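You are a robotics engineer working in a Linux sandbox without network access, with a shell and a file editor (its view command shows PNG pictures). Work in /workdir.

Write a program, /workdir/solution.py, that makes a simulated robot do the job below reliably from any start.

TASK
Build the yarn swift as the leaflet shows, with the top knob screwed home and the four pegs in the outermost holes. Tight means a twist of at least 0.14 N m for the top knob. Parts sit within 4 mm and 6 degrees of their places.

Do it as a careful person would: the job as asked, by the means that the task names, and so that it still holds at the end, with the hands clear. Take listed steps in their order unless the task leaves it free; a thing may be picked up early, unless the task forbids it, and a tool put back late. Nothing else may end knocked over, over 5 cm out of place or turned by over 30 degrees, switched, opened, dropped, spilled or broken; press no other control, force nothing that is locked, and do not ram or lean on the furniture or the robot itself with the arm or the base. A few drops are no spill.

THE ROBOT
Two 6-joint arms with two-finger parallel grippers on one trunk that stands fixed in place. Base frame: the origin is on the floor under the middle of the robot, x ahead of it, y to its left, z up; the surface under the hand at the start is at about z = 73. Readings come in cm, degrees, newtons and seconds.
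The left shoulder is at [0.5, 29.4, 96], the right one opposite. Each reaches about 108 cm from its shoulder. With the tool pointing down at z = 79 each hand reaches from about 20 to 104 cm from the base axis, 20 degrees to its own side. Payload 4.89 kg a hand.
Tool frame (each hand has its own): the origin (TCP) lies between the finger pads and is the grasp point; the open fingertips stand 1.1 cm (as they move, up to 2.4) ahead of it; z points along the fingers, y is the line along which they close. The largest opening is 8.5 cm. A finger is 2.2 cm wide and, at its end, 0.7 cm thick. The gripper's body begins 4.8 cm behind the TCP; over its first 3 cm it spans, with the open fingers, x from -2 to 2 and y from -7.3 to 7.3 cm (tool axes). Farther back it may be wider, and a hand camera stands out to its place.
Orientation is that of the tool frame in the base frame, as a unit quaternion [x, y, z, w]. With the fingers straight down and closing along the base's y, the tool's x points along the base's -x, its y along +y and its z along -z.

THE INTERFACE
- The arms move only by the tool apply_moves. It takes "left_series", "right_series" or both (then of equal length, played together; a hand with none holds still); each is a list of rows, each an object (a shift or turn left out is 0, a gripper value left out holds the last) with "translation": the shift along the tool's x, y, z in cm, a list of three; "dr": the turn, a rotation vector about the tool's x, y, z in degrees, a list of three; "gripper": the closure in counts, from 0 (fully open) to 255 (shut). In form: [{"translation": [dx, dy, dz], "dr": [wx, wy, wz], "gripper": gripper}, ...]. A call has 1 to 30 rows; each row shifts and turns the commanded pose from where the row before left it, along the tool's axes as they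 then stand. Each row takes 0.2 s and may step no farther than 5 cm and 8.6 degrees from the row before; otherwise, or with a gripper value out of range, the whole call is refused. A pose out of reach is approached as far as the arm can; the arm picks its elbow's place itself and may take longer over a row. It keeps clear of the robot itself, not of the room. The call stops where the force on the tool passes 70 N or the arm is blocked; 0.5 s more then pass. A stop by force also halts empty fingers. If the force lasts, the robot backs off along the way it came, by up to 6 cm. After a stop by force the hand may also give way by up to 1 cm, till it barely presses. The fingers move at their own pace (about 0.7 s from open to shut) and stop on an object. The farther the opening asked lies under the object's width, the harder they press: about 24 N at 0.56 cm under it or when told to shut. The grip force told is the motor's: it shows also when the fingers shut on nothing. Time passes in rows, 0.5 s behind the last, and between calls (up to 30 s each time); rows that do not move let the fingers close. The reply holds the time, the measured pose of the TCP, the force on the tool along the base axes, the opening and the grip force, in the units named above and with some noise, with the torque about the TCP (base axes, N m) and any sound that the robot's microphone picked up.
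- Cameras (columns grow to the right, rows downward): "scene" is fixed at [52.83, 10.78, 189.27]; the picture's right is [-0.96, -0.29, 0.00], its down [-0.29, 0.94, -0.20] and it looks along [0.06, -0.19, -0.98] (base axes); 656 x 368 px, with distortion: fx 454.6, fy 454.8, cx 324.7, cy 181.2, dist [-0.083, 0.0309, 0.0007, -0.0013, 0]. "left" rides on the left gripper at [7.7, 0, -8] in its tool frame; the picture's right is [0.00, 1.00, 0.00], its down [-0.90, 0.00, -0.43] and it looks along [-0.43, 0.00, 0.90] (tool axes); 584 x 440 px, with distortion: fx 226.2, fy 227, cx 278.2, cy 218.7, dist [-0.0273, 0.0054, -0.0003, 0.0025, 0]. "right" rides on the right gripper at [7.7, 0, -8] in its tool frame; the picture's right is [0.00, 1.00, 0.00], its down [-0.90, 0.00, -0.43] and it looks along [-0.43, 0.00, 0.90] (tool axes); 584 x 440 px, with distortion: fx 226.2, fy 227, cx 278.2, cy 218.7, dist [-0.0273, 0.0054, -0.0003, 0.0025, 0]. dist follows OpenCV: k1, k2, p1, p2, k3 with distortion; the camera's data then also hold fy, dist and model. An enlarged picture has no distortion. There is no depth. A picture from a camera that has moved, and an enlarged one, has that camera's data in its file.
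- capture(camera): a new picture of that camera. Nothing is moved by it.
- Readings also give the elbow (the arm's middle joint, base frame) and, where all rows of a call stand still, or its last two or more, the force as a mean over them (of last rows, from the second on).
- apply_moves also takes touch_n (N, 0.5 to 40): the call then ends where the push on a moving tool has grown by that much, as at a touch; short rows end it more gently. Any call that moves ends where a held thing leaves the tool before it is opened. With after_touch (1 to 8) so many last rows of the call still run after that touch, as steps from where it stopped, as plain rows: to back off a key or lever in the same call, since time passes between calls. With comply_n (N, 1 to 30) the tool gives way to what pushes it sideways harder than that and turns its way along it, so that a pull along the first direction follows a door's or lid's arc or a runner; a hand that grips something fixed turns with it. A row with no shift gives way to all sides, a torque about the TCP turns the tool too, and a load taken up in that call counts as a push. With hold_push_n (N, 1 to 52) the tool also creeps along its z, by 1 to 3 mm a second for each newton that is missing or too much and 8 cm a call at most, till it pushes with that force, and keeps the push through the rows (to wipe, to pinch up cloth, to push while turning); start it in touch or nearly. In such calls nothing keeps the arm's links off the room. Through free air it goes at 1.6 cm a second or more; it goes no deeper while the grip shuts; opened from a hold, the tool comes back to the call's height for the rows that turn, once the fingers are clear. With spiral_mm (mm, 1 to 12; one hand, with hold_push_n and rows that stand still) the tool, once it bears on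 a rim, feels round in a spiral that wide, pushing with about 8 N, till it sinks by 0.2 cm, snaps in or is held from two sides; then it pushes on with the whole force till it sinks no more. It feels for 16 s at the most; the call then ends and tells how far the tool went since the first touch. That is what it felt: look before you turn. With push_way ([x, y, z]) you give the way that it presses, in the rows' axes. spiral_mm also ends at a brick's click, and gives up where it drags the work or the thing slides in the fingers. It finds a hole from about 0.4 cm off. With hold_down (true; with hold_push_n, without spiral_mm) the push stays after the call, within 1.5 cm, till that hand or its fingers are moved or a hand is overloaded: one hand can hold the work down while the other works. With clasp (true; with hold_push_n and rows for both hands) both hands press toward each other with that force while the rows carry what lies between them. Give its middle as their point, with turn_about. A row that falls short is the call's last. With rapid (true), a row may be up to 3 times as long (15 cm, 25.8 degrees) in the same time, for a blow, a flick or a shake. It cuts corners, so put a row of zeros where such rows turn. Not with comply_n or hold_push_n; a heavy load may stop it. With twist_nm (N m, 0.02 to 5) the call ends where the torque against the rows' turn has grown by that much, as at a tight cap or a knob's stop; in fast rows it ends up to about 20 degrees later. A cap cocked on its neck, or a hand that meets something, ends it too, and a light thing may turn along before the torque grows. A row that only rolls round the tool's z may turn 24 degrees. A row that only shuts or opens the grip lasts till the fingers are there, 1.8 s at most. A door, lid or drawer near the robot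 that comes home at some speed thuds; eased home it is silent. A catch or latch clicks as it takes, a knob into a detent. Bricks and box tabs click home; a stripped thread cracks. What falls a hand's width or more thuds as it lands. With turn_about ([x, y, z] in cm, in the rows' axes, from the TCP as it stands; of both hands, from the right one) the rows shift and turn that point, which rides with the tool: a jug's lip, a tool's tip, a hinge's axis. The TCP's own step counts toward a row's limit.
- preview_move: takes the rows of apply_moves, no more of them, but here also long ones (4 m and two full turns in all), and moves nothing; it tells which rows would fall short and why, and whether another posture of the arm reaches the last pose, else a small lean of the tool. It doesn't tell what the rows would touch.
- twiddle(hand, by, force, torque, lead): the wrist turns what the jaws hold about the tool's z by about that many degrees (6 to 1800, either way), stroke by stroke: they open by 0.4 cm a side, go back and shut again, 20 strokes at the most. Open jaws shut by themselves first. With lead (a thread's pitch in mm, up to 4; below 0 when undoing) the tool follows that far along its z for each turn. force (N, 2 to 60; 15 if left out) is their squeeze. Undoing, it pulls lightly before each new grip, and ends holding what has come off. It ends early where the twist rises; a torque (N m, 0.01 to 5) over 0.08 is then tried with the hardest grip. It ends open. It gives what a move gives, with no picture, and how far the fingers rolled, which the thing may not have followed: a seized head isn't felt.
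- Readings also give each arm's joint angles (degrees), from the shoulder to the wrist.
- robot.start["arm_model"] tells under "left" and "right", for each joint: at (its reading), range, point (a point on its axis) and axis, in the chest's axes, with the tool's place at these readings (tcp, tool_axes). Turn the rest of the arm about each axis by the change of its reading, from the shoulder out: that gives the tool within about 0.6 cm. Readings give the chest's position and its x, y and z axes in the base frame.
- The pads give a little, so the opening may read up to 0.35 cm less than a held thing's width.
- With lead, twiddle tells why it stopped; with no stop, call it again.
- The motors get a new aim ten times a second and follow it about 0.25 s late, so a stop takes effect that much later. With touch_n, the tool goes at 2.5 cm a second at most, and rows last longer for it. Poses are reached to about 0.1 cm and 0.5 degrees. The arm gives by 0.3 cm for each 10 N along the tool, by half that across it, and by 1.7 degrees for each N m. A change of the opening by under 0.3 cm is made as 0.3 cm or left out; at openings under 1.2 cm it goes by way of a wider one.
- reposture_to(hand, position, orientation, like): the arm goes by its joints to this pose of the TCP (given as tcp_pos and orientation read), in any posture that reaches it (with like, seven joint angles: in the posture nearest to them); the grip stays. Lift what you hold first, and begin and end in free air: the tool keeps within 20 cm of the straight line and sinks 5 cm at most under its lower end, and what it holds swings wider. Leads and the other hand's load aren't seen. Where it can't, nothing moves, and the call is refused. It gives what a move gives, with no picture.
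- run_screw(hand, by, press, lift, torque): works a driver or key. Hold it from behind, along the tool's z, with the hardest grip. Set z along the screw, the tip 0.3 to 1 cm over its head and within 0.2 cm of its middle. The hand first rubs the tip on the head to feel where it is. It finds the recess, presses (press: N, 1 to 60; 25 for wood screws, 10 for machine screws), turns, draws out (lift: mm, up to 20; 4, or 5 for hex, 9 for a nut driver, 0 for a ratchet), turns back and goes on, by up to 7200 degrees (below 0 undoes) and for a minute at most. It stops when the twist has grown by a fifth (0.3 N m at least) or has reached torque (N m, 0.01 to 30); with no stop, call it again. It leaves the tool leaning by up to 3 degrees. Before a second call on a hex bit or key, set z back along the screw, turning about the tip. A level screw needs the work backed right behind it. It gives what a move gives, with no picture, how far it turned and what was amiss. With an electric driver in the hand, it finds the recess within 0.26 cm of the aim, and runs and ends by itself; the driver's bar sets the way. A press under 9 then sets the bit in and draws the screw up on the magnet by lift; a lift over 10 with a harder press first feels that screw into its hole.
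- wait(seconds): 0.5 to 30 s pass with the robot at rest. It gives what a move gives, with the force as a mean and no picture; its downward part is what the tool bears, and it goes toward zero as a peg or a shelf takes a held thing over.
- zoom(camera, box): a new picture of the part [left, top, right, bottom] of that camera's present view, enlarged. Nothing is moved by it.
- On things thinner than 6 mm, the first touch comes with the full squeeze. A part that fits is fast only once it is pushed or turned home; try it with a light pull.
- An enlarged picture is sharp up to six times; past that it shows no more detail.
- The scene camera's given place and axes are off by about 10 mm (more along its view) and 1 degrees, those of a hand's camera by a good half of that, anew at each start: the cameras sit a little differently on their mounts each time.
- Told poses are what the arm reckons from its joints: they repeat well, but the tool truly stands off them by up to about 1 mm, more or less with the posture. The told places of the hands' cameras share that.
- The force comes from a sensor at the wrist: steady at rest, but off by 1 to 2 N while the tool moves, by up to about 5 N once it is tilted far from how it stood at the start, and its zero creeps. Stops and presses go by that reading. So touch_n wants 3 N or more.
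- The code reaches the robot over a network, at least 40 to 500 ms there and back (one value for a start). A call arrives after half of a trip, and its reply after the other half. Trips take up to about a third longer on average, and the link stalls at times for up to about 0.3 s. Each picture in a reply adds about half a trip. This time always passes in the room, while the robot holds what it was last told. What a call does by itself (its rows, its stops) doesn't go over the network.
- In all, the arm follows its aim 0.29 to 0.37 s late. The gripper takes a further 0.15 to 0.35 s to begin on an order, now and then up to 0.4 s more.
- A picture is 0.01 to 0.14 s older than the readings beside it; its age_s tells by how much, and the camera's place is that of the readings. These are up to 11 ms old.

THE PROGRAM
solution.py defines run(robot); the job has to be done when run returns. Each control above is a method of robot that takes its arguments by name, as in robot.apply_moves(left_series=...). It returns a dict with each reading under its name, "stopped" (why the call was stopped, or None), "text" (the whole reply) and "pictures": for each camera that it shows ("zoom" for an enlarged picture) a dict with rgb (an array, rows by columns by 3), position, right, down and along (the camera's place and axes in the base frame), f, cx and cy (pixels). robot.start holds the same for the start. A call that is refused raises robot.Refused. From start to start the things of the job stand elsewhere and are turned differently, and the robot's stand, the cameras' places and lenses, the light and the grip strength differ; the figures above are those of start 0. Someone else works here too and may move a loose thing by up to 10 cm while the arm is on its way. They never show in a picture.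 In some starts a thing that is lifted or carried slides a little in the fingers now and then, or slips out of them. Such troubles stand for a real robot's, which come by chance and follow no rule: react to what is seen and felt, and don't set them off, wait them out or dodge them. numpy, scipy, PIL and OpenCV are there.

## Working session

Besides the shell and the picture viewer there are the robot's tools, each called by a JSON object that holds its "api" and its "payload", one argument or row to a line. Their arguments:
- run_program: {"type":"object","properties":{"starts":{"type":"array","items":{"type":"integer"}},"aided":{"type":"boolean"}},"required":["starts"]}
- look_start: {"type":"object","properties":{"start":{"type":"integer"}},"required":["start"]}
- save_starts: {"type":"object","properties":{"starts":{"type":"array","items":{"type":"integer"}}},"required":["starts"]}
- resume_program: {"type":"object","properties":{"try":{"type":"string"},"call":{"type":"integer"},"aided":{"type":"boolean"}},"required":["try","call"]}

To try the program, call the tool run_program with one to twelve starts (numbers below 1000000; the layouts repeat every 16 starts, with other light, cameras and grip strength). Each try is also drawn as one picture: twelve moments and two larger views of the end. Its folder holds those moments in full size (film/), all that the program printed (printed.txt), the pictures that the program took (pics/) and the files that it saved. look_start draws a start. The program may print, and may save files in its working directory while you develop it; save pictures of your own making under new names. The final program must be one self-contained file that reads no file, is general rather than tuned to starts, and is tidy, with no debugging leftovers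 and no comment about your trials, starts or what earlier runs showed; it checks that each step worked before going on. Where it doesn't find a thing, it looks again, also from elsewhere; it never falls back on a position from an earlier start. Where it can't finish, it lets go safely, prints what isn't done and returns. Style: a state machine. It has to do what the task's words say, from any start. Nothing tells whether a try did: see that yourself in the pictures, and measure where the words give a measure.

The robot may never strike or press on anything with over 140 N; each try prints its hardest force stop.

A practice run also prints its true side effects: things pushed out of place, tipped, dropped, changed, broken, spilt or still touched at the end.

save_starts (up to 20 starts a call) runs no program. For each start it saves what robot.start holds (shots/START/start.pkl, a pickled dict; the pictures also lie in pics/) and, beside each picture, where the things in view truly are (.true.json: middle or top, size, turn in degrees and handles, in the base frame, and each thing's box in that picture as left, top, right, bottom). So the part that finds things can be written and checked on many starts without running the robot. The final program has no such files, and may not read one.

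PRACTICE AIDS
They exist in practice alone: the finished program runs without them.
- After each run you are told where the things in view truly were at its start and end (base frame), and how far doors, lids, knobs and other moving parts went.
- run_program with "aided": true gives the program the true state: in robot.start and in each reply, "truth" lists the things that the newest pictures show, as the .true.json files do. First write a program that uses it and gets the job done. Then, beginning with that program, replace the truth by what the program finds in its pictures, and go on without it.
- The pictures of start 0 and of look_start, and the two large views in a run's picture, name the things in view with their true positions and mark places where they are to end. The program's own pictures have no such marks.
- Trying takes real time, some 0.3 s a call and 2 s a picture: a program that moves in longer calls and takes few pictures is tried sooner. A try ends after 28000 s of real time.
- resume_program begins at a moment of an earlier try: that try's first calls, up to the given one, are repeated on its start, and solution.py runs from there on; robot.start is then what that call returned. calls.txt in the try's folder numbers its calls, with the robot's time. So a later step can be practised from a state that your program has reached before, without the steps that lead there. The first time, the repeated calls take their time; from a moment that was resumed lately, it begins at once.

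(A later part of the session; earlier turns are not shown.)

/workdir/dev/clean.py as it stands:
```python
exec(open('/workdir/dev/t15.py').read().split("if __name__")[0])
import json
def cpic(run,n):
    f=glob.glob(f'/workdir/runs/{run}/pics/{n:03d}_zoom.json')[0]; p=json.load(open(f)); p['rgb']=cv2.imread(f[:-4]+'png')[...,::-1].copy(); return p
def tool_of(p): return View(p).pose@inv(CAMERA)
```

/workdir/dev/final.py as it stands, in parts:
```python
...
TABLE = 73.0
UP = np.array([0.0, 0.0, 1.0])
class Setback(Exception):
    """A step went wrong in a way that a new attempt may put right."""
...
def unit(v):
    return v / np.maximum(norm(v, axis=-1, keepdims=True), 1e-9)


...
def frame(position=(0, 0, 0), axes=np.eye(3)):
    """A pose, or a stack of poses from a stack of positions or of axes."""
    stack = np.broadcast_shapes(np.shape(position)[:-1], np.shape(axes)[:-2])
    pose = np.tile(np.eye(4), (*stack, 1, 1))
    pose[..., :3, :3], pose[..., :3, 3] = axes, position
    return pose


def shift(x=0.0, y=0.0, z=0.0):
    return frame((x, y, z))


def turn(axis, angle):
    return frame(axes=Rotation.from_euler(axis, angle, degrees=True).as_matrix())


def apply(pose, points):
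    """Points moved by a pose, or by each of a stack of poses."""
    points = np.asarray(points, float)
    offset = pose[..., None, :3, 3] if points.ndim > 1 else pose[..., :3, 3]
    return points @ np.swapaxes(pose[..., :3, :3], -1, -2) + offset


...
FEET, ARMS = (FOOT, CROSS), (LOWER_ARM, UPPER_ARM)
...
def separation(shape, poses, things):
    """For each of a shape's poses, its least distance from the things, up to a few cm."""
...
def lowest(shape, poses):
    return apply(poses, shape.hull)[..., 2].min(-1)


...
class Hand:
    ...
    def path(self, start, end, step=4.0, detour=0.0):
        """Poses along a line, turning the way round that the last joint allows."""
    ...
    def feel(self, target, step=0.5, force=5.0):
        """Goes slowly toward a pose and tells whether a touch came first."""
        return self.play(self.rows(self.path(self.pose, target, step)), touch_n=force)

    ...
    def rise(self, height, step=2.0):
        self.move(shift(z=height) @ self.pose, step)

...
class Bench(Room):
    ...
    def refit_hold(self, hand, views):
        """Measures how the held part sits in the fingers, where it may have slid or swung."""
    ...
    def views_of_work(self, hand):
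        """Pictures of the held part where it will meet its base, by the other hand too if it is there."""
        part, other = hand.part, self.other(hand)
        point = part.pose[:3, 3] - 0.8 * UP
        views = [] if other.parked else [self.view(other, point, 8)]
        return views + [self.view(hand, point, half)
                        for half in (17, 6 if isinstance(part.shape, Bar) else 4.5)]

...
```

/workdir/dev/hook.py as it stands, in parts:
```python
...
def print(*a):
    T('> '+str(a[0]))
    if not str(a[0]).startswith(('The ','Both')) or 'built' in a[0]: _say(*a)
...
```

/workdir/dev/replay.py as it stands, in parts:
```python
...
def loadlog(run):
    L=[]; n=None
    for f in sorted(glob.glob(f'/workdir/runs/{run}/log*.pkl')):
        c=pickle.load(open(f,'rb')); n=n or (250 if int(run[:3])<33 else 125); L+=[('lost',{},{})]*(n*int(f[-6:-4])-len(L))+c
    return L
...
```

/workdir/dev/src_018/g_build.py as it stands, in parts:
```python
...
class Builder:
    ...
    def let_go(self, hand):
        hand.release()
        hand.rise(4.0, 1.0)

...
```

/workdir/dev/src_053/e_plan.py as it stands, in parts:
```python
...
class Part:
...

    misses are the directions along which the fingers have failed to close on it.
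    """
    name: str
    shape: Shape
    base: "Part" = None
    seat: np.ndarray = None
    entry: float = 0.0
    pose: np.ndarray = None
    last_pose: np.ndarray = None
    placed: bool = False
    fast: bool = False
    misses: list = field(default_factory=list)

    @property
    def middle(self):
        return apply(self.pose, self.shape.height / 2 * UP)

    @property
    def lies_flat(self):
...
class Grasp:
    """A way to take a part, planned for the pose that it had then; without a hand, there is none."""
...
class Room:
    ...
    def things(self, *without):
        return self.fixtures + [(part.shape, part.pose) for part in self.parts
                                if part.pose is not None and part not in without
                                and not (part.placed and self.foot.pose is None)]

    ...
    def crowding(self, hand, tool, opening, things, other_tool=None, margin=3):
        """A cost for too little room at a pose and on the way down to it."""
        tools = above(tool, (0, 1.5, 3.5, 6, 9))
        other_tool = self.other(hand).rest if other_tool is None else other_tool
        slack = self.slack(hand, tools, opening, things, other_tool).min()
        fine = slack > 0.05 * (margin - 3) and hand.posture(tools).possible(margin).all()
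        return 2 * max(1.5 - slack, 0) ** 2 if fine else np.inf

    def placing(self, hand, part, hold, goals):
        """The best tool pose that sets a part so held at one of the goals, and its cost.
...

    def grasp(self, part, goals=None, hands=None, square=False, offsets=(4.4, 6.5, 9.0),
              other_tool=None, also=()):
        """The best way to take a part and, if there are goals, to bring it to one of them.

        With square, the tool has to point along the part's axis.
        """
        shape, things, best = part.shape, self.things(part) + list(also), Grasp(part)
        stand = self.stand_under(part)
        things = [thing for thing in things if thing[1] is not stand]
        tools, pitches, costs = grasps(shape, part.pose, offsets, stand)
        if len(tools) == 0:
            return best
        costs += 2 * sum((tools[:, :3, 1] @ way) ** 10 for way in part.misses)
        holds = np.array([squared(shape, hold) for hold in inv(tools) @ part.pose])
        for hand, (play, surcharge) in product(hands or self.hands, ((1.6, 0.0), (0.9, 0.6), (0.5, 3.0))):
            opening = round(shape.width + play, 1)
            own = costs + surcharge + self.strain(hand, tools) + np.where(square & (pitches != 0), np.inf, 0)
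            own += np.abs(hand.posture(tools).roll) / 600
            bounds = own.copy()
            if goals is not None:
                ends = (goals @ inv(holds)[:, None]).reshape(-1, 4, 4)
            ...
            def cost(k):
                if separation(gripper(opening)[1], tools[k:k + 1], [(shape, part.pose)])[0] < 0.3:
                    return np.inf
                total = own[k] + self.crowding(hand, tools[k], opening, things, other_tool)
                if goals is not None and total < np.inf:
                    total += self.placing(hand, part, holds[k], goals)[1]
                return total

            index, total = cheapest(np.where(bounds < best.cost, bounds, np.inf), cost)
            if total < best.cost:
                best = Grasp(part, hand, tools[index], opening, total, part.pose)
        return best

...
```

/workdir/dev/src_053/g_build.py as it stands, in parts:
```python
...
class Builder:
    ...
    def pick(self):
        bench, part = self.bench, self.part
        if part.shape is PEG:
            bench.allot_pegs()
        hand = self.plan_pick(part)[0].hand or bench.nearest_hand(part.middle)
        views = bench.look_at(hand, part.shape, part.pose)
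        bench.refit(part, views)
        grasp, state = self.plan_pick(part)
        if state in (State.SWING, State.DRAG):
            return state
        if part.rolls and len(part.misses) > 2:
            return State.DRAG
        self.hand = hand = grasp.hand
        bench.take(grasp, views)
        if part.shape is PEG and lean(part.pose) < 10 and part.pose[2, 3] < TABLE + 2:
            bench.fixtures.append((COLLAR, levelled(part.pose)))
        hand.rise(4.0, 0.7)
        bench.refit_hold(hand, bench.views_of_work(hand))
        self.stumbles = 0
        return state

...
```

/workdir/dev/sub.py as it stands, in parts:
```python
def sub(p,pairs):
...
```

{"api": "run_program", "payload": {
  "starts": [208,209,210,211,212,214,215,217,219,220,221,222],
  "aided": true
}}

```text
start 208: the program ran to its end; ended at 2008 s after 1011 calls; force stops 0; side effects: none; picture: runs/054_start208/film.png
truly, at the start (base frame, cm): swift foot middle [74.1, -0.8, 76.8], turned -100.0 degrees; cross foot middle [45.8, -23.4, 74.9], turned -43.0 degrees; spacer middle [43.7, -30.2, 74.9], turned 37.0 degrees; brass washer middle [40.7, -25.9, 74.9], turned -133.0 degrees; swift arm middle [94.2, 11.3, 75.5], turned -48.0 degrees; swift arm middle [99.2, 15.7, 75.5], turned -48.0 degrees; yarn peg middle [29.3, -22.8, 79.7], turned -133.0 degrees; yarn peg middle [33.7, -26.9, 79.7], turned -133.0 degrees; yarn peg middle [38.1, -31.0, 79.7], turned -133.0 degrees; yarn peg middle [42.5, -35.1, 79.7], turned -133.0 degrees; top knob middle [51.2, -40.5, 75.2], turned 48.0 degrees; parts board middle [41.8, -27.6, 74.3], turned -133.0 degrees; leaflet middle [84.2, -35.9, 86.3], turned -139.0 degrees
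truly, at the end (base frame, cm): swift foot middle [72.1, 1.3, 76.8], turned -109.0 degrees; cross foot middle [72.1, 1.3, 74.1], turned -20.0 degrees; spacer middle [72.1, 1.3, 76.3], turned 34.0 degrees; brass washer middle [72.1, 1.2, 77.6], turned -22.0 degrees; swift arm middle [72.1, 1.4, 78.7], turned -64.0 degrees; swift arm middle [72.1, 1.4, 78.7], turned 27.0 degrees; yarn peg middle [89.5, 10.1, 83.7], turned 128.0 degrees; yarn peg middle [63.6, 18.9, 83.7], turned -137.0 degrees; yarn peg middle [80.6, -16.2, 83.7], turned -137.0 degrees; yarn peg middle [54.6, -7.3, 83.7], turned -137.0 degrees; top knob middle [72.1, 1.3, 81.1], turned 50.0 degrees
The yarn swift is built.
t 2008 calls 1012 cpu 261

start 209: the program ran to its end; ended at 2849 s after 1173 calls; force stops 0; side effects: none; picture: runs/054_start209/film.png
truly, at the start (base frame, cm): swift foot middle [73.2, 18.2, 76.8], turned -14.0 degrees; cross foot middle [69.5, -16.2, 74.9], turned 0.0 degrees; spacer middle [52.9, -18.4, 74.7], turned -20.0 degrees; brass washer middle [67.5, -21.5, 74.9], turned -90.0 degrees; swift arm middle [70.1, 38.3, 75.5], turned 1.0 degrees; swift arm middle [75.0, 46.8, 75.5], turned 0.0 degrees; yarn peg middle [57.0, -27.0, 79.7], turned -90.0 degrees; yarn peg middle [63.0, -27.0, 79.7], turned -90.0 degrees; yarn peg middle [69.0, -27.0, 79.7], turned -90.0 degrees; yarn peg middle [75.0, -27.0, 79.7], turned -90.0 degrees; top knob middle [85.4, -26.7, 75.2], turned 46.0 degrees; parts board middle [69.5, -22.0, 74.3], turned -90.0 degrees; parts board middle [75.0, 43.5, 73.8], turned -90.0 degrees
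truly, at the end (base frame, cm): swift foot middle [69.2, 14.2, 76.8], turned -13.0 degrees; cross foot middle [69.3, 14.2, 74.1], turned -103.0 degrees; spacer middle [69.2, 14.2, 76.3], turned -77.0 degrees; brass washer middle [69.2, 14.1, 77.6], turned 160.0 degrees; swift arm middle [69.2, 14.1, 78.7], turned 54.0 degrees; swift arm middle [69.2, 14.1, 78.7], turned -36.0 degrees; yarn peg middle [57.7, -1.6, 83.7], turned -68.0 degrees; yarn peg middle [80.6, 29.9, 83.7], turned -66.0 degrees; yarn peg middle [86.8, 6.2, 77.7], turned -128.0 degrees; yarn peg middle [53.4, 25.7, 85.0], turned -95.0 degrees; top knob middle [69.2, 14.2, 81.1], turned 56.0 degrees
Setback in pick: the peg in the upper arm is not where it was.
Setback in place: the peg in the upper arm can't be made out in the fingers.
Setback in place: the peg in the upper arm can't be made out in the fingers.
Setback in place: the peg in the upper arm can't be made out in the fingers.
Setback in place: the peg in the upper arm can't be made out in the fingers.
Setback in place: the peg in the upper arm can't be made out in the fingers.
Setback in place: the peg in the upper arm can't be made out in the fingers.
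Setback in place: the peg in the upper arm can't be made out in the fingers.
Setback in place: the peg in the upper arm can't be made out in the fingers.
Setback in place: the peg in the upper arm can't be made out in the fingers.
Setback in place: the peg in the upper arm can't be made out in the fingers.
Setback in place: the peg in the upper arm can't be made out in the fingers.
Setback in place: the peg in the upper arm can't be made out in the fingers.
Not done: peg in the upper arm, peg in the upper arm.
t 2849 calls 1174 cpu 789

start 210: the program ran to its end; ended at 2189 s after 1061 calls; force stops 0; side effects: none; picture: runs/054_start210/film.png
truly, at the start (base frame, cm): swift foot middle [75.5, 18.3, 76.8], turned 155.0 degrees; cross foot middle [48.4, -6.0, 74.9], turned -43.0 degrees; spacer middle [36.2, -3.0, 74.9], turned -133.0 degrees; brass washer middle [43.3, -8.6, 74.9], turned -133.0 degrees; swift arm middle [89.9, 30.8, 75.5], turned -62.0 degrees; swift arm middle [95.7, 33.9, 75.5], turned -62.0 degrees; yarn peg middle [31.9, -5.5, 79.7], turned -133.0 degrees; yarn peg middle [36.3, -9.6, 79.7], turned -133.0 degrees; yarn peg middle [40.7, -13.6, 79.7], turned -133.0 degrees; yarn peg middle [45.1, -17.7, 79.7], turned -133.0 degrees; top knob middle [53.1, -26.2, 74.9], turned -156.0 degrees; leaflet middle [83.0, -21.0, 86.3], turned -123.0 degrees; parts board middle [44.4, -10.3, 74.3], turned -133.0 degrees; parts board middle [92.8, 32.3, 73.8], turned -152.0 degrees
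truly, at the end (base frame, cm): swift foot middle [71.6, 17.9, 76.8], turned 140.0 degrees; cross foot middle [71.6, 17.9, 74.1], turned -130.0 degrees; spacer middle [71.6, 17.9, 76.3], turned 95.0 degrees; swift arm middle [71.6, 17.9, 78.7], turned 5.0 degrees; swift arm middle [71.6, 17.9, 78.7], turned -85.0 degrees; yarn peg middle [73.2, -1.5, 83.7], turned -128.0 degrees; yarn peg middle [69.9, 37.3, 83.7], turned -88.0 degrees; yarn peg middle [52.2, 16.2, 83.7], turned -12.0 degrees; yarn peg middle [91.0, 19.5, 83.7], turned -127.0 degrees; top knob middle [71.6, 17.9, 81.1], turned -136.0 degrees
Setback in place: the peg in the lower arm did not go home.
The yarn swift is built.
t 2189 calls 1062 cpu 409

start 211: the program ran to its end; ended at 3091 s after 823 calls; force stops 0; side effects: none; picture: runs/054_start211/film.png
truly, at the start (base frame, cm): swift foot middle [69.7, 14.3, 76.8], turned -34.0 degrees; cross foot middle [50.1, -6.2, 74.9], turned -45.0 degrees; spacer middle [38.1, -2.6, 74.9], turned -135.0 degrees; brass washer middle [44.9, -8.5, 74.9], turned -135.0 degrees; swift arm middle [87.8, 30.4, 75.0], turned -67.0 degrees; swift arm middle [96.6, 35.7, 75.5], turned -53.0 degrees; yarn peg middle [33.6, -4.9, 79.7], turned -135.0 degrees; yarn peg middle [37.8, -9.1, 79.7], turned -135.0 degrees; yarn peg middle [42.0, -13.4, 79.7], turned -135.0 degrees; yarn peg middle [46.3, -17.7, 79.7], turned -135.0 degrees; top knob middle [52.1, -18.6, 75.2], turned 67.0 degrees; parts board middle [46.0, -10.3, 74.3], turned -135.0 degrees; leaflet middle [86.1, -13.1, 86.3], turned -134.0 degrees
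truly, at the end (base frame, cm): swift foot middle [65.7, 18.2, 76.8], turned -40.0 degrees; cross foot middle [65.7, 18.2, 74.1], turned -130.0 degrees; spacer middle [65.7, 18.2, 76.3], turned -131.0 degrees; brass washer middle [65.6, 18.2, 77.6], turned 144.0 degrees; swift arm middle [65.7, 18.2, 78.7], turned 3.0 degrees; swift arm middle [65.6, 18.2, 78.7], turned -87.0 degrees; yarn peg middle [33.6, -4.9, 79.7], turned -135.0 degrees; yarn peg middle [37.8, -9.1, 79.7], turned -135.0 degrees; yarn peg middle [42.0, -13.4, 79.7], turned -135.0 degrees; yarn peg middle [46.2, -17.7, 79.7], turned -135.0 degrees; top knob middle [76.0, -7.5, 74.8], turned -71.0 degrees
Setback in search: the knob was not found.
While searching: the right camera can't get a view.
Setback in search: the knob was not found.
While searching: the right camera can't get a view.
Setback in search: the knob was not found.
Not done: knob, peg in the lower arm, peg in the lower arm, peg in the upper arm, peg in the upper arm.
t 3091 calls 824 cpu 1229

start 212: the program ran to its end; ended at 1725 s after 840 calls; force stops 0; side effects: none; picture: runs/054_start212/film.png
truly, at the start (base frame, cm): swift foot middle [61.9, -4.8, 76.8], turned 47.0 degrees; cross foot middle [48.3, -14.6, 74.9], turned -45.0 degrees; spacer middle [36.3, -11.1, 74.9], turned -135.0 degrees; brass washer middle [43.1, -17.0, 74.9], turned -135.0 degrees; swift arm middle [94.5, 24.2, 75.5], turned -38.0 degrees; swift arm middle [98.6, 29.4, 75.5], turned -38.0 degrees; yarn peg middle [31.8, -13.4, 79.7], turned -135.0 degrees; yarn peg middle [36.1, -17.7, 79.7], turned -135.0 degrees; yarn peg middle [40.3, -21.9, 79.7], turned -135.0 degrees; yarn peg middle [44.5, -26.2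, 79.7], turned -135.0 degrees; top knob middle [50.5, -34.6, 75.2], turned 170.0 degrees; parts board middle [44.2, -18.7, 74.3], turned -135.0 degrees; leaflet middle [86.4, -24.3, 86.3], turned -139.0 degrees
truly, at the end (base frame, cm): swift foot middle [60.2, -1.6, 76.8], turned 41.0 degrees; cross foot middle [60.2, -1.6, 74.1], turned -48.0 degrees; spacer middle [60.2, -1.6, 76.3], turned -141.0 degrees; brass washer middle [60.2, -1.6, 77.6], turned 168.0 degrees; swift arm middle [60.1, -1.7, 78.7], turned -94.0 degrees; swift arm middle [60.1, -1.7, 78.7], turned 176.0 degrees; yarn peg middle [79.5, -2.9, 83.7], turned -141.0 degrees; yarn peg middle [58.9, -21.1, 83.7], turned -138.0 degrees; yarn peg middle [61.4, 17.8, 83.7], turned -139.0 degrees; yarn peg middle [40.6, -0.5, 83.7], turned -138.0 degrees; top knob middle [60.2, -1.6, 81.1], turned 175.0 degrees
Setback in site: the foot is not where it was.
The yarn swift is built.
t 1725 calls 841 cpu 181

start 214: the program ran to its end; ended at 2210 s after 947 calls; force stops 0; side effects: none; picture: runs/054_start214/film.png
truly, at the start (base frame, cm): swift foot middle [71.6, 2.5, 76.8], turned 66.0 degrees; cross foot middle [51.8, -11.1, 74.9], turned -45.0 degrees; spacer middle [39.8, -7.6, 74.9], turned -135.0 degrees; brass washer middle [46.7, -13.4, 74.9], turned -135.0 degrees; swift arm middle [92.2, 28.2, 75.5], turned -52.0 degrees; swift arm middle [97.4, 32.2, 75.5], turned -52.0 degrees; yarn peg middle [35.4, -9.9, 79.7], turned -135.0 degrees; yarn peg middle [39.6, -14.1, 79.7], turned -135.0 degrees; yarn peg middle [43.8, -18.4, 79.7], turned -135.0 degrees; yarn peg middle [48.1, -22.6, 79.7], turned -135.0 degrees; top knob middle [55.5, -31.8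, 74.9], turned 25.0 degrees; leaflet middle [88.8, -16.6, 86.3], turned -129.0 degrees; parts board middle [47.7, -15.2, 74.3], turned -135.0 degrees
truly, at the end (base frame, cm): swift foot middle [65.6, 8.6, 76.8], turned 51.0 degrees; cross foot middle [65.6, 8.6, 74.1], turned -40.0 degrees; spacer middle [65.6, 8.7, 76.3], turned -130.0 degrees; brass washer middle [65.6, 8.6, 77.6], turned -140.0 degrees; swift arm middle [65.6, 8.6, 78.7], turned -83.0 degrees; swift arm middle [65.5, 8.7, 78.7], turned -173.0 degrees; yarn peg middle [46.1, 6.4, 83.7], turned -128.0 degrees; yarn peg middle [67.9, -10.7, 83.7], turned -129.0 degrees; yarn peg middle [63.2, 28.0, 83.7], turned 54.0 degrees; yarn peg middle [84.9, 11.0, 83.7], turned -130.0 degrees; top knob middle [65.6, 8.6, 81.1], turned 158.0 degrees
Setback in place: the spacer did not go home.
The yarn swift is built.
t 2210 calls 948 cpu 203

start 215: the program ran to its end; ended at 2225 s after 1067 calls; force stops 0; side effects: none; picture: runs/054_start215/film.png
truly, at the start (base frame, cm): swift foot middle [71.7, -7.1, 76.8], turned -57.0 degrees; cross foot middle [46.9, -31.1, 74.9], turned -39.0 degrees; spacer middle [32.0, -25.7, 74.9], turned -35.0 degrees; brass washer middle [42.0, -34.0, 74.9], turned -129.0 degrees; swift arm middle [88.4, 6.0, 75.5], turned -35.0 degrees; swift arm middle [92.2, 11.4, 75.5], turned -35.0 degrees; yarn peg middle [30.4, -31.7, 79.7], turned -129.0 degrees; yarn peg middle [35.0, -35.5, 79.7], turned -129.0 degrees; yarn peg middle [39.7, -39.2, 79.7], turned -129.0 degrees; yarn peg middle [44.4, -43.0, 79.7], turned -129.0 degrees; top knob middle [50.1, -47.8, 75.2], turned -73.0 degrees; parts board middle [43.2, -35.6, 74.3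], turned -129.0 degrees; leaflet middle [83.6, -38.1, 86.3], turned -131.0 degrees
truly, at the end (base frame, cm): swift foot middle [71.6, -4.1, 76.8], turned -52.0 degrees; cross foot middle [71.6, -4.1, 74.1], turned 38.0 degrees; spacer middle [71.5, -4.1, 76.3], turned -26.0 degrees; brass washer middle [71.6, -4.1, 77.6], turned -89.0 degrees; swift arm middle [71.6, -4.1, 78.7], turned -7.0 degrees; swift arm middle [71.5, -4.1, 78.7], turned -97.0 degrees; yarn peg middle [73.8, 15.2, 83.7], turned -31.0 degrees; yarn peg middle [52.2, -1.9, 83.7], turned -121.0 degrees; yarn peg middle [90.9, -6.3, 83.7], turned -76.0 degrees; yarn peg middle [69.3, -23.5, 83.7], turned -135.0 degrees; top knob middle [71.6, -4.1, 81.1], turned 46.0 degrees; parts board middle [43.2, -35.6, 74.3], turned -129.0 degrees
Setback in site: the foot is not where it was.
Setback in check: the washer is not on the swift.
Setback in pick: the knob is not where it was.
Setback in place: the peg in the lower arm did not go home.
Setback in place: the peg in the upper arm did not go home.
Setback in place: the peg in the upper arm did not go home.
The yarn swift is built.
t 2225 calls 1068 cpu 334

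start 217: the program ran to its end; ended at 1851 s after 905 calls; force stops 0; side effects: none; picture: runs/054_start217/film.png
truly, at the start (base frame, cm): swift foot middle [58.9, 5.0, 76.8], turned 66.0 degrees; cross foot middle [57.6, -20.9, 74.9], turned -178.0 degrees; spacer middle [39.6, -20.8, 74.9], turned -72.0 degrees; brass washer middle [53.3, -26.7, 74.9], turned -91.0 degrees; swift arm middle [65.9, 39.2, 75.5], turned 10.0 degrees; swift arm middle [64.8, 45.7, 75.5], turned 10.0 degrees; yarn peg middle [42.7, -32.0, 79.7], turned -91.0 degrees; yarn peg middle [48.7, -32.1, 79.7], turned -91.0 degrees; yarn peg middle [54.7, -32.2, 79.7], turned -91.0 degrees; yarn peg middle [60.7, -32.3, 79.7], turned -91.0 degrees; top knob middle [60.5, -27.9, 75.2], turned 168.0 degrees; parts board middle [55.3, -27.2, 74.3], turned -91.0 degrees; parts board middle [65.3, 42.5, 73.8], turned -80.0 degrees; leaflet middle [90.8, 6.9, 86.3], turned -86.0 degrees
truly, at the end (base frame, cm): swift foot middle [56.9, 5.0, 76.8], turned 71.0 degrees; cross foot middle [57.0, 5.0, 74.1], turned 161.0 degrees; spacer middle [56.9, 5.0, 76.3], turned -73.0 degrees; brass washer middle [57.0, 5.0, 77.6], turned -56.0 degrees; swift arm middle [56.9, 5.0, 78.7], turned -64.0 degrees; swift arm middle [56.9, 5.0, 78.7], turned 26.0 degrees; yarn peg middle [74.4, 13.6, 83.7], turned -95.0 degrees; yarn peg middle [48.4, 22.6, 83.7], turned -94.0 degrees; yarn peg middle [65.5, -12.5, 83.7], turned -95.0 degrees; yarn peg middle [39.4, -3.6, 83.7], turned -95.0 degrees; top knob middle [56.9, 5.0, 81.1], turned 172.0 degrees
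The yarn swift is built.
t 1851 calls 906 cpu 183

start 219: the program ran to its end; ended at 2303 s after 965 calls; force stops 0; side effects: none; picture: runs/054_start219/film.png
truly, at the start (base frame, cm): swift foot middle [63.9, -9.7, 76.8], turned 1.0 degrees; cross foot middle [51.8, -21.4, 74.9], turned 139.0 degrees; spacer middle [51.2, -30.0, 74.9], turned -57.0 degrees; brass washer middle [45.3, -23.4, 74.9], turned -137.0 degrees; swift arm middle [95.0, 17.4, 75.5], turned -62.0 degrees; swift arm middle [100.9, 20.5, 75.5], turned -62.0 degrees; yarn peg middle [34.1, -19.4, 79.7], turned -137.0 degrees; yarn peg middle [38.2, -23.8, 79.7], turned -137.0 degrees; yarn peg middle [42.3, -28.2, 79.7], turned -137.0 degrees; yarn peg middle [46.4, -32.6, 79.7], turned -137.0 degrees; top knob middle [55.2, -36.5, 75.2], turned 89.0 degrees; leaflet middle [81.5, -32.9, 86.3], turned -130.0 degrees; parts board middle [46.3, -25.2, 74.3], turned -137.0 degrees
truly, at the end (base frame, cm): swift foot middle [60.8, -3.2, 76.8], turned -24.0 degrees; cross foot middle [60.8, -3.3, 74.1], turned 66.0 degrees; spacer middle [60.8, -3.2, 76.3], turned -51.0 degrees; brass washer middle [60.9, -3.2, 77.6], turned -141.0 degrees; swift arm middle [60.9, -3.3, 78.7], turned 22.0 degrees; swift arm middle [60.9, -3.2, 78.7], turned -68.0 degrees; yarn peg middle [68.2, -21.3, 83.7], turned -130.0 degrees; yarn peg middle [79.0, 4.0, 83.7], turned 35.0 degrees; yarn peg middle [42.8, -10.5, 83.7], turned -130.0 degrees; yarn peg middle [53.6, 14.9, 83.7], turned -131.0 degrees; top knob middle [60.8, -3.2, 81.1], turned 98.0 degrees
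Setback in place: the lower arm is not where it was.
The yarn swift is built.
t 2303 calls 966 cpu 339

start 220: the program ran to its end; ended at 1688 s after 745 calls; force stops 1, the hardest at 92 N; side effects: swift base on the floor; swift arm0 on the floor; swift arm1 on the floor; swift knob on the floor; swift peg2 on the floor; picture: runs/054_start220/film.png
truly, at the start (base frame, cm): swift foot middle [68.4, 6.8, 76.8], turned 103.0 degrees; cross foot middle [59.2, -17.9, 74.6], turned -41.0 degrees; spacer middle [38.2, 5.0, 74.9], turned 118.0 degrees; brass washer middle [43.1, -8.4, 74.9], turned -139.0 degrees; swift arm middle [88.1, 27.7, 75.5], turned -31.0 degrees; swift arm middle [91.5, 33.4, 75.5], turned -31.0 degrees; yarn peg middle [32.0, -4.2, 79.7], turned -139.0 degrees; yarn peg middle [36.0, -8.7, 79.7], turned -139.0 degrees; yarn peg middle [39.9, -13.2, 79.7], turned -139.0 degrees; yarn peg middle [43.9, -17.7, 79.7], turned -139.0 degrees; top knob middle [50.8, -20.3, 75.2], turned -139.0 degrees; parts board middle [89.8, 30.5, 73.8], turned -121.0 degrees; parts board middle [44.0, -10.3, 74.3], turned -139.0 degrees
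truly, at the end (base frame, cm): swift foot middle [34.8, 21.9, 5.9], turned 18.0 degrees; cross foot middle [34.6, 21.9, 8.4], turned 107.0 degrees; swift arm middle [34.9, 22.0, 3.9], turned 100.0 degrees; swift arm middle [34.9, 22.0, 3.9], turned -171.0 degrees; yarn peg middle [32.0, -4.2, 79.7], turned -139.0 degrees; yarn peg middle [52.3, 3.7, 73.9], turned 93.0 degrees; yarn peg middle [43.9, -17.7, 79.7], turned -139.0 degrees; top knob middle [35.2, 22.0, 1.6], turned -111.0 degrees
Setback in pick: the knob is not where it was.
Setback in set_aside: the right hand fell short.
Setback in place: the right hand has no clear way.
Setback in place: the right hand has no clear way.
Setback in place: the right hand has no clear way.
Setback in place: the right hand has no clear way.
Setback in place: the right hand has no clear way.
Setback in place: the right hand has no clear way.
Setback in place: the right hand has no clear way.
Setback in place: the right hand has no clear way.
Not done: peg in the lower arm, peg in the lower arm, peg in the upper arm, peg in the upper arm.
t 1688 calls 746 cpu 299

start 221: the program ran to its end; ended at 1817 s after 831 calls; force stops 0; side effects: none; picture: runs/054_start221/film.png
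truly, at the start (base frame, cm): swift foot middle [49.0, 50.9, 76.8], turned -141.0 degrees; cross foot middle [45.5, 15.1, 74.9], turned -5.0 degrees; spacer middle [28.1, 10.5, 74.6], turned 83.0 degrees; brass washer middle [43.1, 10.0, 74.9], turned -95.0 degrees; swift arm middle [52.4, 74.6, 75.5], turned 5.0 degrees; swift arm middle [51.9, 81.1, 75.5], turned 5.0 degrees; yarn peg middle [32.1, 5.4, 79.7], turned -95.0 degrees; yarn peg middle [38.1, 4.9, 79.7], turned -95.0 degrees; yarn peg middle [44.1, 4.4, 79.7], turned -95.0 degrees; yarn peg middle [50.1, 3.8, 79.7], turned -95.0 degrees; top knob middle [60.8, -1.2, 74.9], turned 171.0 degrees; parts board middle [45.0, 9.3, 74.3], turned -95.0 degrees; leaflet middle [79.7, 33.4, 86.3], turned -101.0 degrees; parts board middle [52.1, 77.8, 73.8], turned -85.0 degrees
truly, at the end (base frame, cm): swift foot middle [42.9, 47.0, 76.8], turned -176.0 degrees; cross foot middle [42.9, 47.1, 74.1], turned -86.0 degrees; spacer middle [42.9, 47.1, 76.3], turned 73.0 degrees; brass washer middle [42.9, 47.0, 77.6], turned 174.0 degrees; swift arm middle [42.9, 47.1, 78.7], turned 50.0 degrees; swift arm middle [42.8, 47.1, 78.7], turned -40.0 degrees; yarn peg middle [27.9, 59.7, 83.7], turned -92.0 degrees; yarn peg middle [30.3, 32.2, 83.7], turned -100.0 degrees; yarn peg middle [55.5, 62.0, 83.7], turned -155.0 degrees; yarn peg middle [57.8, 34.4, 83.7], turned -105.0 degrees; top knob middle [42.9, 47.0, 81.1], turned 174.0 degrees; parts board middle [52.1, 77.8, 73.8], turned -85.0 degrees
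Setback in place: the lower arm is not where it was.
The yarn swift is built.
t 1816 calls 832 cpu 163

start 222: the program ran to its end; ended at 1580 s after 789 calls; force stops 0; side effects: none; picture: runs/054_start222/film.png
truly, at the start (base frame, cm): swift foot middle [70.5, -1.0, 76.8], turned -48.0 degrees; cross foot middle [47.8, -11.2, 74.8], turned 124.0 degrees; spacer middle [59.7, -33.8, 74.7], turned 139.0 degrees; brass washer middle [46.7, -20.5, 74.9], turned -135.0 degrees; swift arm middle [92.6, 18.0, 75.5], turned -48.0 degrees; swift arm middle [97.5, 22.4, 75.5], turned -48.0 degrees; yarn peg middle [35.4, -17.0, 79.7], turned -135.0 degrees; yarn peg middle [39.6, -21.2, 79.7], turned -135.0 degrees; yarn peg middle [43.8, -25.5, 79.7], turned -135.0 degrees; yarn peg middle [48.1, -29.7, 79.7], turned -135.0 degrees; top knob middle [57.7, -24.9, 75.2], turned -54.0 degrees; parts board middle [47.7, -22.3, 74.3], turned -135.0 degrees; leaflet middle [95.6, -25.8, 86.3], turned -143.0 degrees
truly, at the end (base frame, cm): swift foot middle [70.3, -0.9, 76.8], turned -47.0 degrees; cross foot middle [70.3, -0.9, 74.1], turned 43.0 degrees; spacer middle [70.3, -0.9, 76.3], turned 138.0 degrees; brass washer middle [70.3, -0.9, 77.6], turned -176.0 degrees; swift arm middle [70.3, -0.9, 78.7], turned 178.0 degrees; swift arm middle [70.2, -0.9, 78.7], turned -92.0 degrees; yarn peg middle [71.0, 18.6, 83.7], turned -137.0 degrees; yarn peg middle [50.8, -0.3, 83.7], turned -137.0 degrees; yarn peg middle [89.8, -1.6, 83.7], turned -107.0 degrees; yarn peg middle [69.5, -20.3, 83.7], turned -137.0 degrees; top knob middle [70.3, -0.9, 81.1], turned -47.0 degrees
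The yarn swift is built.
t 1580 calls 790 cpu 152
```

```bash
cd /workdir; sed -n '/knob is tight/,$p' runs/054_start220/trace.txt | grep -v "RECOVER\|> Setback\| ! p\|apply . z.* $" | cut -c1-175 | head -48
```

```text
 606  1369 > The knob is tight.
 606  1369 TIGHTEN knob -> CHOOSE
 611  1385   refit peg in q0.68 at [39.96 -13.24 79.84] y21 l0.1 E[0.06 -0.04 0.14] tl0
 616  1395   refit peg in q0.71 at [39.96 -13.24 79.87] y11 l0.1 E[0.06 -0.04 0.17] tl0
 623  1406   took peg in left ang [134.97 0.30 -0.12] w1.96
 626  1408   hold peg in q0.72 at [39.95 -13.21 83.86] y135 l0.4 E[0.05 -0.01 0.16] tl0 in [-0.02 0.03 11.41]
 626  1408 PICK peg in the lower arm -> PLACE
 629  1413   hold peg in q0.82 at [51.71 17.05 88.29] y133 l0.0 E[0.01 0.05 0.09] tl0 in [0.00 0.02 11.42]
 629  1413   refit lower  q0.77 at [68.41 6.77 78.77] y148 l0.6 E[0.11 0.07 0.07] tl0 dy0.1
 631  1413   hold peg in q0.82 at [51.71 17.04 88.29] y133 l0.0 E[0.01 0.04 0.09] tl0 in [-0.01 0.01 11.42]
 631  1413   refit lower  q0.78 at [68.42 6.77 78.77] y148 l0.6 E[0.12 0.07 0.07] tl0 dy0.1
 634  1416   hold peg in q0.82 at [51.89 17.07 86.04] y133 l0.0 E[-0.01 -0.03 0.14] tl0 in [-0.08 0.02 11.41]
 634  1416   refit lower  q0.75 at [68.41 6.73 78.77] y148 l0.3 E[0.11 0.03 0.07] tl0 dy0.0
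 635  1420    apply l z89.76 F[1.2, -1.4, 1.7] w1.96 stopped in row 10 (left hand): the force
 638  1422   refit lower  q0.79 at [68.42 6.73 78.78] y148 l1.4 E[0.02 0.03 0.08] tl1 dy0.0
 638  1422   hold peg in q0.83 at [51.85 17.09 85.56] y133 l0.5 E[0.05 -0.01 0.06] tl0 in [-0.14 0.00 11.39]
 639  1424   stick True tip [-0.02 -0.05 2.32]|[0.01 0.00 1.26]
 641  1428 PLACE peg in the lower arm -> CHECK
 647  1434   refit lower  q0.74 at [68.42 6.77 78.72] y148 l0.1 E[0.12 0.07 0.02] tl0 dy0.2
 647  1434   offset peg in [0.02 0.00 1.28] l0.8 y-0.0 at [51.80 17.14 85.05] y119 l0.9 E[-0.00 0.04 0.15] tl1
 647  1434 > The peg in the lower arm is on.
 647  1434 CHECK peg in the lower arm -> CHOOSE
 652  1448   refit peg in q0.68 at [35.98 -8.69 79.85] y20 l0.1 E[-0.02 0.01 0.15] tl0
 660  1462   refit peg in q0.67 at [35.97 -8.69 79.84] y23 l0.1 E[-0.03 0.01 0.14] tl0
 669  1476   took peg in right ang [-119.85 -10.19 -0.20] w1.96
 672  1478   hold peg in q0.66 at [36.01 -8.62 83.79] y-120 l0.4 E[0.01 0.08 -0.01] tl0 in [1.80 -0.07 11.35]
 672  1478 PICK peg in the lower arm -> PLACE
 672  1478   DROP peg in the lower arm at [36.03 -8.65 78.04]
 684  1537   ident yarn peg q0.62 at [70.29 0.54 75.98] y105 l90.5 E[-0.01 -0.06 0.08] tl90; left 0
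 684  1537 SEARCH peg in the lower arm -> CHOOSE
 688  1548   refit peg in q0.66 at [70.36 0.55 75.93] y96 l90.1 E[0.06 -0.05 0.03] tl90
 688  1548 PICK peg in the lower arm -> SWING
 693  1568   refit lower  q0.70 at [68.34 6.76 78.72] y148 l0.9 E[0.04 0.06 0.02] tl0 dy0.3
 701  1584   refit lower  q0.69 at [68.41 6.67 78.67] y148 l0.5 E[0.11 -0.03 -0.03] tl0 dy0.1
 711  1600   took lower  left ang [147.95 -0.43 0.24] w3.00
 718  1617   refit foot q0.71 at [68.47 6.71 76.75] y104 l0.0 E[0.17 -0.09 -0.05] tl0 dy0.6
 718  1617   refit lower  q0.70 at [68.31 6.66 78.66] y-166 l0.7 E[0.01 -0.04 -0.04] tl0 dy0.6
 718  1617 SWING peg in the lower arm -> CHOOSE
 723  1634   refit peg in q0.71 at [70.28 0.54 76.06] y93 l89.4 E[-0.02 -0.06 0.16] tl90
 731  1652   refit peg in q0.73 at [70.29 0.55 76.06] y20 l89.4 E[-0.01 -0.05 0.16] tl90
 736  1660   took peg in right ang [-174.24 9.43 0.10] w1.96
 739  1662   hold peg in q0.69 at [70.69 0.60 78.00] y-174 l64.5 E[-0.01 -0.00 0.10] tl65 in [8.61 -0.05 7.84]
 739  1662 PICK peg in the lower arm -> SET_ASIDE
 740  1672  ! set_aside: the right hand fell short
 741  1677    apply r z81.29 F[-4.0, -2.1, 19.1] w1.96 stopped in row 5 (right hand): the force
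 741  1677  ! set_aside: the right hand was stopped in row 5 (right hand): the force on the tool passed its limit at 92 N (the readings are from after the stop); the commanded
 742  1678    apply r z81.50 F[-4.2, -0.2, 10.7] w1.96 stopped in row 3 (right hand): the force
 745  1688 > Not done: peg in the lower arm, peg in the lower arm, peg in the upper arm, peg in the upper arm.
```

```bash
cd /workdir && python dev/sv.py 054_start220 4 400 723 731 738 739; python - <<'EOF'
exec(open('/workdir/dev/clean.py').read())
log=loadlog('054_start220')
for i in range(735,746):
    n,k,r=log[i]
    if n!='zoom': print(i,n,{a:len(b) if isinstance(b,list) else b for a,b in k.items()},r['right_tcp_pos'],r['right_contact_force'],r['right_grip_width'],r['right_joint angles'],(r['stopped'] or '')[:30])
print(log[740][2]['text'][:600])
EOF
sed -n 1,95p src/d_hand.py
```

```text
735 apply_moves {'right_series': 3} [75.23, 1.06, 77.86] [-0.8, -0.2, 0.1] 2.89 [21.7, 61.2, 0.0, 48.5, 100.6, 87.5, 15.8] 
736 apply_moves {'right_series': 3} [75.23, 1.06, 77.86] [-0.5, -0.4, 0.2] 1.96 [21.7, 61.2, 0.0, 48.5, 100.6, 87.5, 15.8] 
737 apply_moves {'right_series': 8} [75.24, 1.06, 81.87] [-2.0, 0.7, -3.5] 1.96 [21.7, 58.9, 0.0, 46.8, 96.7, 87.4, 15.9] 
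740 apply_moves {'right_series': 20} [53.35, 16.83, 80.92] [1.3, -9.4, 53.6] 1.96 [39.1, 68.6, 0.0, 28.7, 64.7, 84.3, 6.7] 
741 apply_moves {'right_series': 5} [53.39, 17.1, 81.29] [-4.0, -2.1, 19.1] 1.96 [39.3, 68.3, 0.0, 28.6, 65.0, 84.5, 7.1] stopped in row 5 (right hand):
742 apply_moves {'right_series': 12, 'touch_n': 5.0} [53.31, 17.22, 81.5] [-4.2, -0.2, 10.7] 1.96 [39.3, 68.3, 0.0, 28.2, 64.5, 84.3, 7.1] stopped in row 3 (right hand):
743 apply_moves {'right_series': 3} [53.37, 17.18, 81.75] [-1.6, -2.6, 8.6] 3.44 [39.2, 68.4, 0.0, 27.8, 64.0, 84.1, 6.9] 
744 apply_moves {'right_series': 6} [53.37, 16.96, 85.21] [-2.1, -2.6, 1.4] 3.36 [39.4, 67.1, 0.0, 25.2, 60.4, 85.0, 7.6] 
745 apply_moves {'right_series': 25} [33.89, -58.04, 107.91] [-0.6, 0.0, -0.4] 3.36 [-54.5, -28.0, 0.0, 120.0, 92.0, 90.0, -54.3] 
t: 1671.5
left_tcp_pos: [33.95, 58.01, 108.17]
left_orientation: [0.002, 1.0, 0.003, 0.0]
left_contact_force: [0.2, -0.7, -0.8]
left_mean force: [0.08, -0.88, -0.59]
left_torque: [0.11, 0.05, 0.0]
left_grip_width: 4.45
left_gripper_force: 0.0
left_joint angles: [-54.1, -27.8, 0.0, 119.7, 92.1, 90.2, -54.3]
left_elbow: [-5.01, 25.5, 133.61]
right_tcp_pos: [53.35, 16.83, 80.92]
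right_orientation: [-0.254, 0.925, -0.065, -0.276]
right_contact_force: [1.3, -9.4, 53.6]
right_mean force: [1.01, -9.29, 52.11]
right_torque: [0.71, 0.04, 0.18]
right_grip_width: 1.96
right_gripper_force: 21.2
right_join
# ---------------------------------------------------------------- the robot

CAMERA = frame((7.7, 0, -8), np.array([[0, 1, 0], [-0.9022, 0, -0.4313], [-0.4313, 0, 0.9022]]).T)
UPPER_LINK, FORE_LINK, WRIST_OFFSET, WRIST_LINK, TOOL_LINK = 42.5, 39.2, 13.39, 10.0, 24.2
TOOL_BALLS = np.array([(0, 0, -1), (0, 0, -7), (0, 0, -15), (8, 0, -10)], float)
BALL_RADII = np.array([4.0, 7.0, 5.0, 3.0] + [6.0] * 14)
FINGER_PLAY = 1.4


class Link:
    """The robot and its latest readings."""

    def __init__(self, robot):
        self.robot, self.readings = robot, robot.start

    def call(self, control, **arguments):
        try:
            reply = getattr(self.robot, control)(**arguments)
        except self.robot.Refused as refusal:
            raise Setback(f"{control} was refused: {refusal}") from refusal
        if "left_tcp_pos" in reply:
            self.readings = reply
        return reply

    def zoom(self, camera, box=None):
        height, width = self.robot.start["pictures"][camera]["rgb"].shape[:2]
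        return self.call("zoom", camera=camera, box=box or [0, 0, width, height])["pictures"]["zoom"]


@dataclass
class Posture:
    """An arm's swing about its base, elbow bend and tool roll, and the balls that cover it.

    reach is the distance of its wrist from the axis of its base.
    """
    swing: np.ndarray
    bend: np.ndarray
    roll: np.ndarray
    reach: np.ndarray
    balls: np.ndarray

    def possible(self, margin):
        return ((self.bend > 10 + 2 * margin) & (self.bend < 160 - margin)
                & (np.abs(self.roll) < 175 - margin) & (self.reach > 15.5 + margin / 4))


class Hand:
    """One arm with its gripper and camera; hold is the pose of its part in the tool's frame."""

    def __init__(self, link, side):
        self.link, self.side = link, side
        self.inward = 1 if side == "right" else -1
        self.base = np.array(link.readings["chest position"]) + (6, -42 * self.inward, 0)
        self.rest = tool_pose(self.base + (28, -16 * self.inward, 12), 180)
        self.mount, self.calibrated = frame(), False
        self.part = self.hold = None

    def reading(self, name):
        return np.array(self.link.readings[f"{self.side}_{name}"])

    @property
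    def pose(self):
        return frame(self.reading("tcp_pos"), Rotation.from_quat(self.reading("orientation")).as_matrix())

    @property
    def opening(self):
        return round(float(self.reading("grip_width")), 1)

    @property
    def upthrust(self):
        return self.reading("contact_force")[2]

    @property
    def parked(self):
        return gap(self.pose, self.rest) < 3

    def span(self, points):
        return norm((points - self.base)[..., :2], axis=-1)

    def posture(self, poses):
        along, across = poses[:, :3, 2], poses[:, :3, 0]
        wrist = poses[:, :3, 3] - TOOL_LINK * along
        aside = np.arcsin(np.minimum(WRIST_OFFSET / self.span(wrist), 1))
        swing = np.radians(bearing(wrist - self.base)) - self.inward * aside
        out = np.column_stack([np.cos(swing), np.sin(swing), 0 * swing])
        offset = self.inward * WRIST_OFFSET * np.cross(UP, out)
        back = unit(np.cross(np.cross(UP, out), along))
        joint = wrist + WRIST_LINK * back
        reach = joint - offset - self.base
        cosine = ((reach ** 2).sum(1) - UPPER_LINK ** 2 - FORE_LINK ** 2) / (2 * UPPER_LINK * FORE_LINK)
        bend = np.arccos(np.clip(cosine, -1, 1))
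        lift = (np.arctan2((reach * out).sum(1), reach[:, 2])
                - np.arctan2(FORE_LINK * np.sin(bend), UPPER_LINK + FORE_LINK * np.cos(bend)))
        elbow = self.base + UPPER_LINK * (np.sin(lift)[:, None] * out + np.cos(lift)[:, None] * UP)
        roll = np.arctan2((np.cross(back, across) * along).sum(1), (back * across).sum(1))
```

View /workdir/dev/m.png

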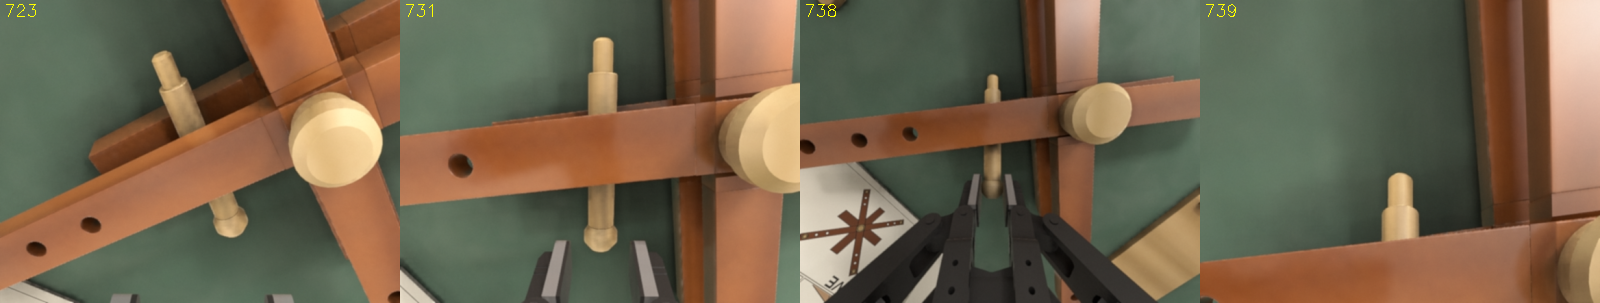

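```bash
cd /workdir && python - <<'EOF'
import sys; sys.path.insert(0,'dev')
from sub import sub
sub('src/e_plan.py',[('''    def grasp(self, part, goals=None,''','''    def ways_out(self, part):
        """Level shifts after which a part can be lifted past the arms of the swift, the shortest first."""
        shape, start = part.shape, shift(z=0.4) @ part.pose
        arms = [(arm.shape, arm.pose) for arm in self.parts if arm.placed and arm.shape in ARMS]

        def clear(first, last, things):
            return separation(shape, frame(np.linspace(first, last, 16)) @ start, things).min() > 0.1

        if lowest(shape, part.pose) > TABLE + 4 or clear(0 * UP, 8 * UP, arms):
            return [0 * UP]
        ways = np.vstack(apply(turn("z", np.arange(0, 360, 20)), np.outer(np.arange(2, 13, 2), (1, 0, 0))))
        return sorted((way for way in ways if clear(0 * UP, way, self.things(part))
                       and all(clear(end, end + 8 * UP, arms) for end in (way, way - unit(way)))), key=norm)

    def way_out(self, hand, part, tool, ways):
        """The first of the ways out that the hand has room for, if there is one."""
        def roomy(way):
            return all(self.crowding(hand, step @ tool, part.shape.width, self.things(part)) < np.inf
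                       for step in frame(np.linspace(0.4 * UP, way + 0.4 * UP, 6)))

        return next((way for way in ways[:12] if not way.any() or roomy(way)), None)

    def grasp(self, part, goals=None,'''),
('''        if len(tools) == 0:
            return best
''','''        ways = [0 * UP] if part.placed or part is self.foot else self.ways_out(part)
        if len(tools) == 0 or not ways:
            return best
'''),
('''                    total += self.placing(hand, part, holds[k], goals)[1]
                return total
''','''                    total += self.placing(hand, part, holds[k], goals)[1]
                if total < np.inf and self.way_out(hand, part, tools[k], ways) is None:
                    return np.inf
                return total
'''),
('''                best = Grasp(part, hand, tools[index], opening, total, part.pose)
''','''                way = self.way_out(hand, part, tools[index], ways)
                best = Grasp(part, hand, tools[index], opening, total, part.pose, way)
'''),
('''    pose: np.ndarray = None

    def aim''','''    pose: np.ndarray = None
    way_out: np.ndarray = None

    def aim''')])
sub('src/g_build.py',[('''        hand.rise(4.0, 0.7)
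        bench.refit_hold(hand, bench.views_of_work(hand))
        self.stumbles = 0
''','''        if grasp.way_out.any():
            hand.rise(0.4)
            if hand.feel(frame(grasp.way_out) @ hand.pose):
                hand.let_go()
                raise Setback(f"the {part.name} is caught under the swift")
        hand.rise(4.0, 0.7)
        bench.refit_hold(hand, bench.views_of_work(hand))
        self.stumbles = 0
''')])
EOF
dev/mk.sh; awk 'length>110{print FILENAME": "FNR}' src/*.py; grep -v "RECOVER\|> Setback\| ! p\|apply . z.* $" runs/054_start209/trace.txt | tail -38 | cut -c1-150 | uniq -f2 | head -26; sed -n '/upper arm is on/,$p' runs/054_start211/trace.txt | grep -v "RECOVER\|> Setback\| ! p\|apply . z.* $" | cut -c1-130 | head -20
```

```text
1069  2585 PLACE peg in the upper arm -> CHECK
1076  2596   refit upper  q0.69 at [69.25 14.28 78.63] y144 l1.0 E[0.05 -0.02 -0.07] tl180 dy0.1
1076  2596   offset peg in [0.01 -0.00 1.42] l0.9 y0.0 at [53.36 25.73 85.03] y155 l0.7 E[-0.04 -0.07 0.03] tl1
1076  2596 > The peg in the upper arm is on.
1076  2596 CHECK peg in the upper arm -> CHOOSE
1081  2612   refit peg in q0.81 at [66.95 21.17 74.87] y25 l100.5 E[0.05 0.07 -0.03] tl100
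1090  2636   refit peg in q0.82 at [66.95 21.18 74.90] y20 l100.6 E[0.05 0.08 -0.00] tl100
1097  2647   took peg in left ang [-84.10 50.75 0.34] w1.95
1100  2650   hold peg in q0.56 at [66.81 22.89 78.49] y-85 l78.7 E[-0.09 1.89 0.99] tl83 in [4.11 -0.04 8.64]
1100  2650 PICK peg in the upper arm -> PLACE
1103  2657  ! refit_hold: the peg in the upper arm can't be made out in the fingers
1168  2820  ! set_aside: the left hand has no clear way
1173  2849 > Not done: peg in the upper arm, peg in the upper arm.
1173  2849 FINISH peg in the upper arm -> DONE
1173  2849 > t 2849 calls 1174 cpu 789
 417   938 > The upper arm is on.
 417   938 CHECK upper arm -> CHOOSE
 422   955   refit knob q0.77 at [52.02 -18.61 75.30] y-1 l0.2 E[0.02 -0.01 0.10] tl0
 430   973   refit knob q0.75 at [52.02 -18.61 75.30] y-4 l0.3 E[0.02 -0.01 0.10] tl0
 440   991   took knob right ang [-150.09 0.50 0.10] w3.55
 443   994   hold knob q0.72 at [52.03 -18.61 79.22] y-150 l0.2 E[0.03 -0.01 -0.08] tl0 in [-0.06 -0.03 3.35]
 443   994 PICK knob -> PLACE
 443   994   DROP knob at [52.03 -18.61 77.77]
 452  1020   refit foot q0.70 at [65.70 18.13 76.86] y140 l0.1 E[0.00 -0.07 0.06] tl0 dy0.1
 452  1020  ! inspect: the knob is not on the swift
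 573  1689  ! search: the knob was not found
 579  1716   refit foot q0.67 at [65.69 18.14 76.89] y140 l0.1 E[-0.01 -0.06 0.09] tl0 dy0.1
 579  1716  ! inspect: the knob is not on the swift
 675  2280  ! identify: the right camera can't get a view
 675  2280 > While searching: the right camera can't get a view.
 694  2371  ! search: the knob was not found
 700  2395   refit foot q0.73 at [65.71 18.13 76.85] y140 l0.1 E[0.01 -0.07 0.05] tl0 dy0.1
 700  2395  ! inspect: the knob is not on the swift
 803  2984  ! identify: the right camera can't get a view
 803  2984 > While searching: the right camera can't get a view.
```

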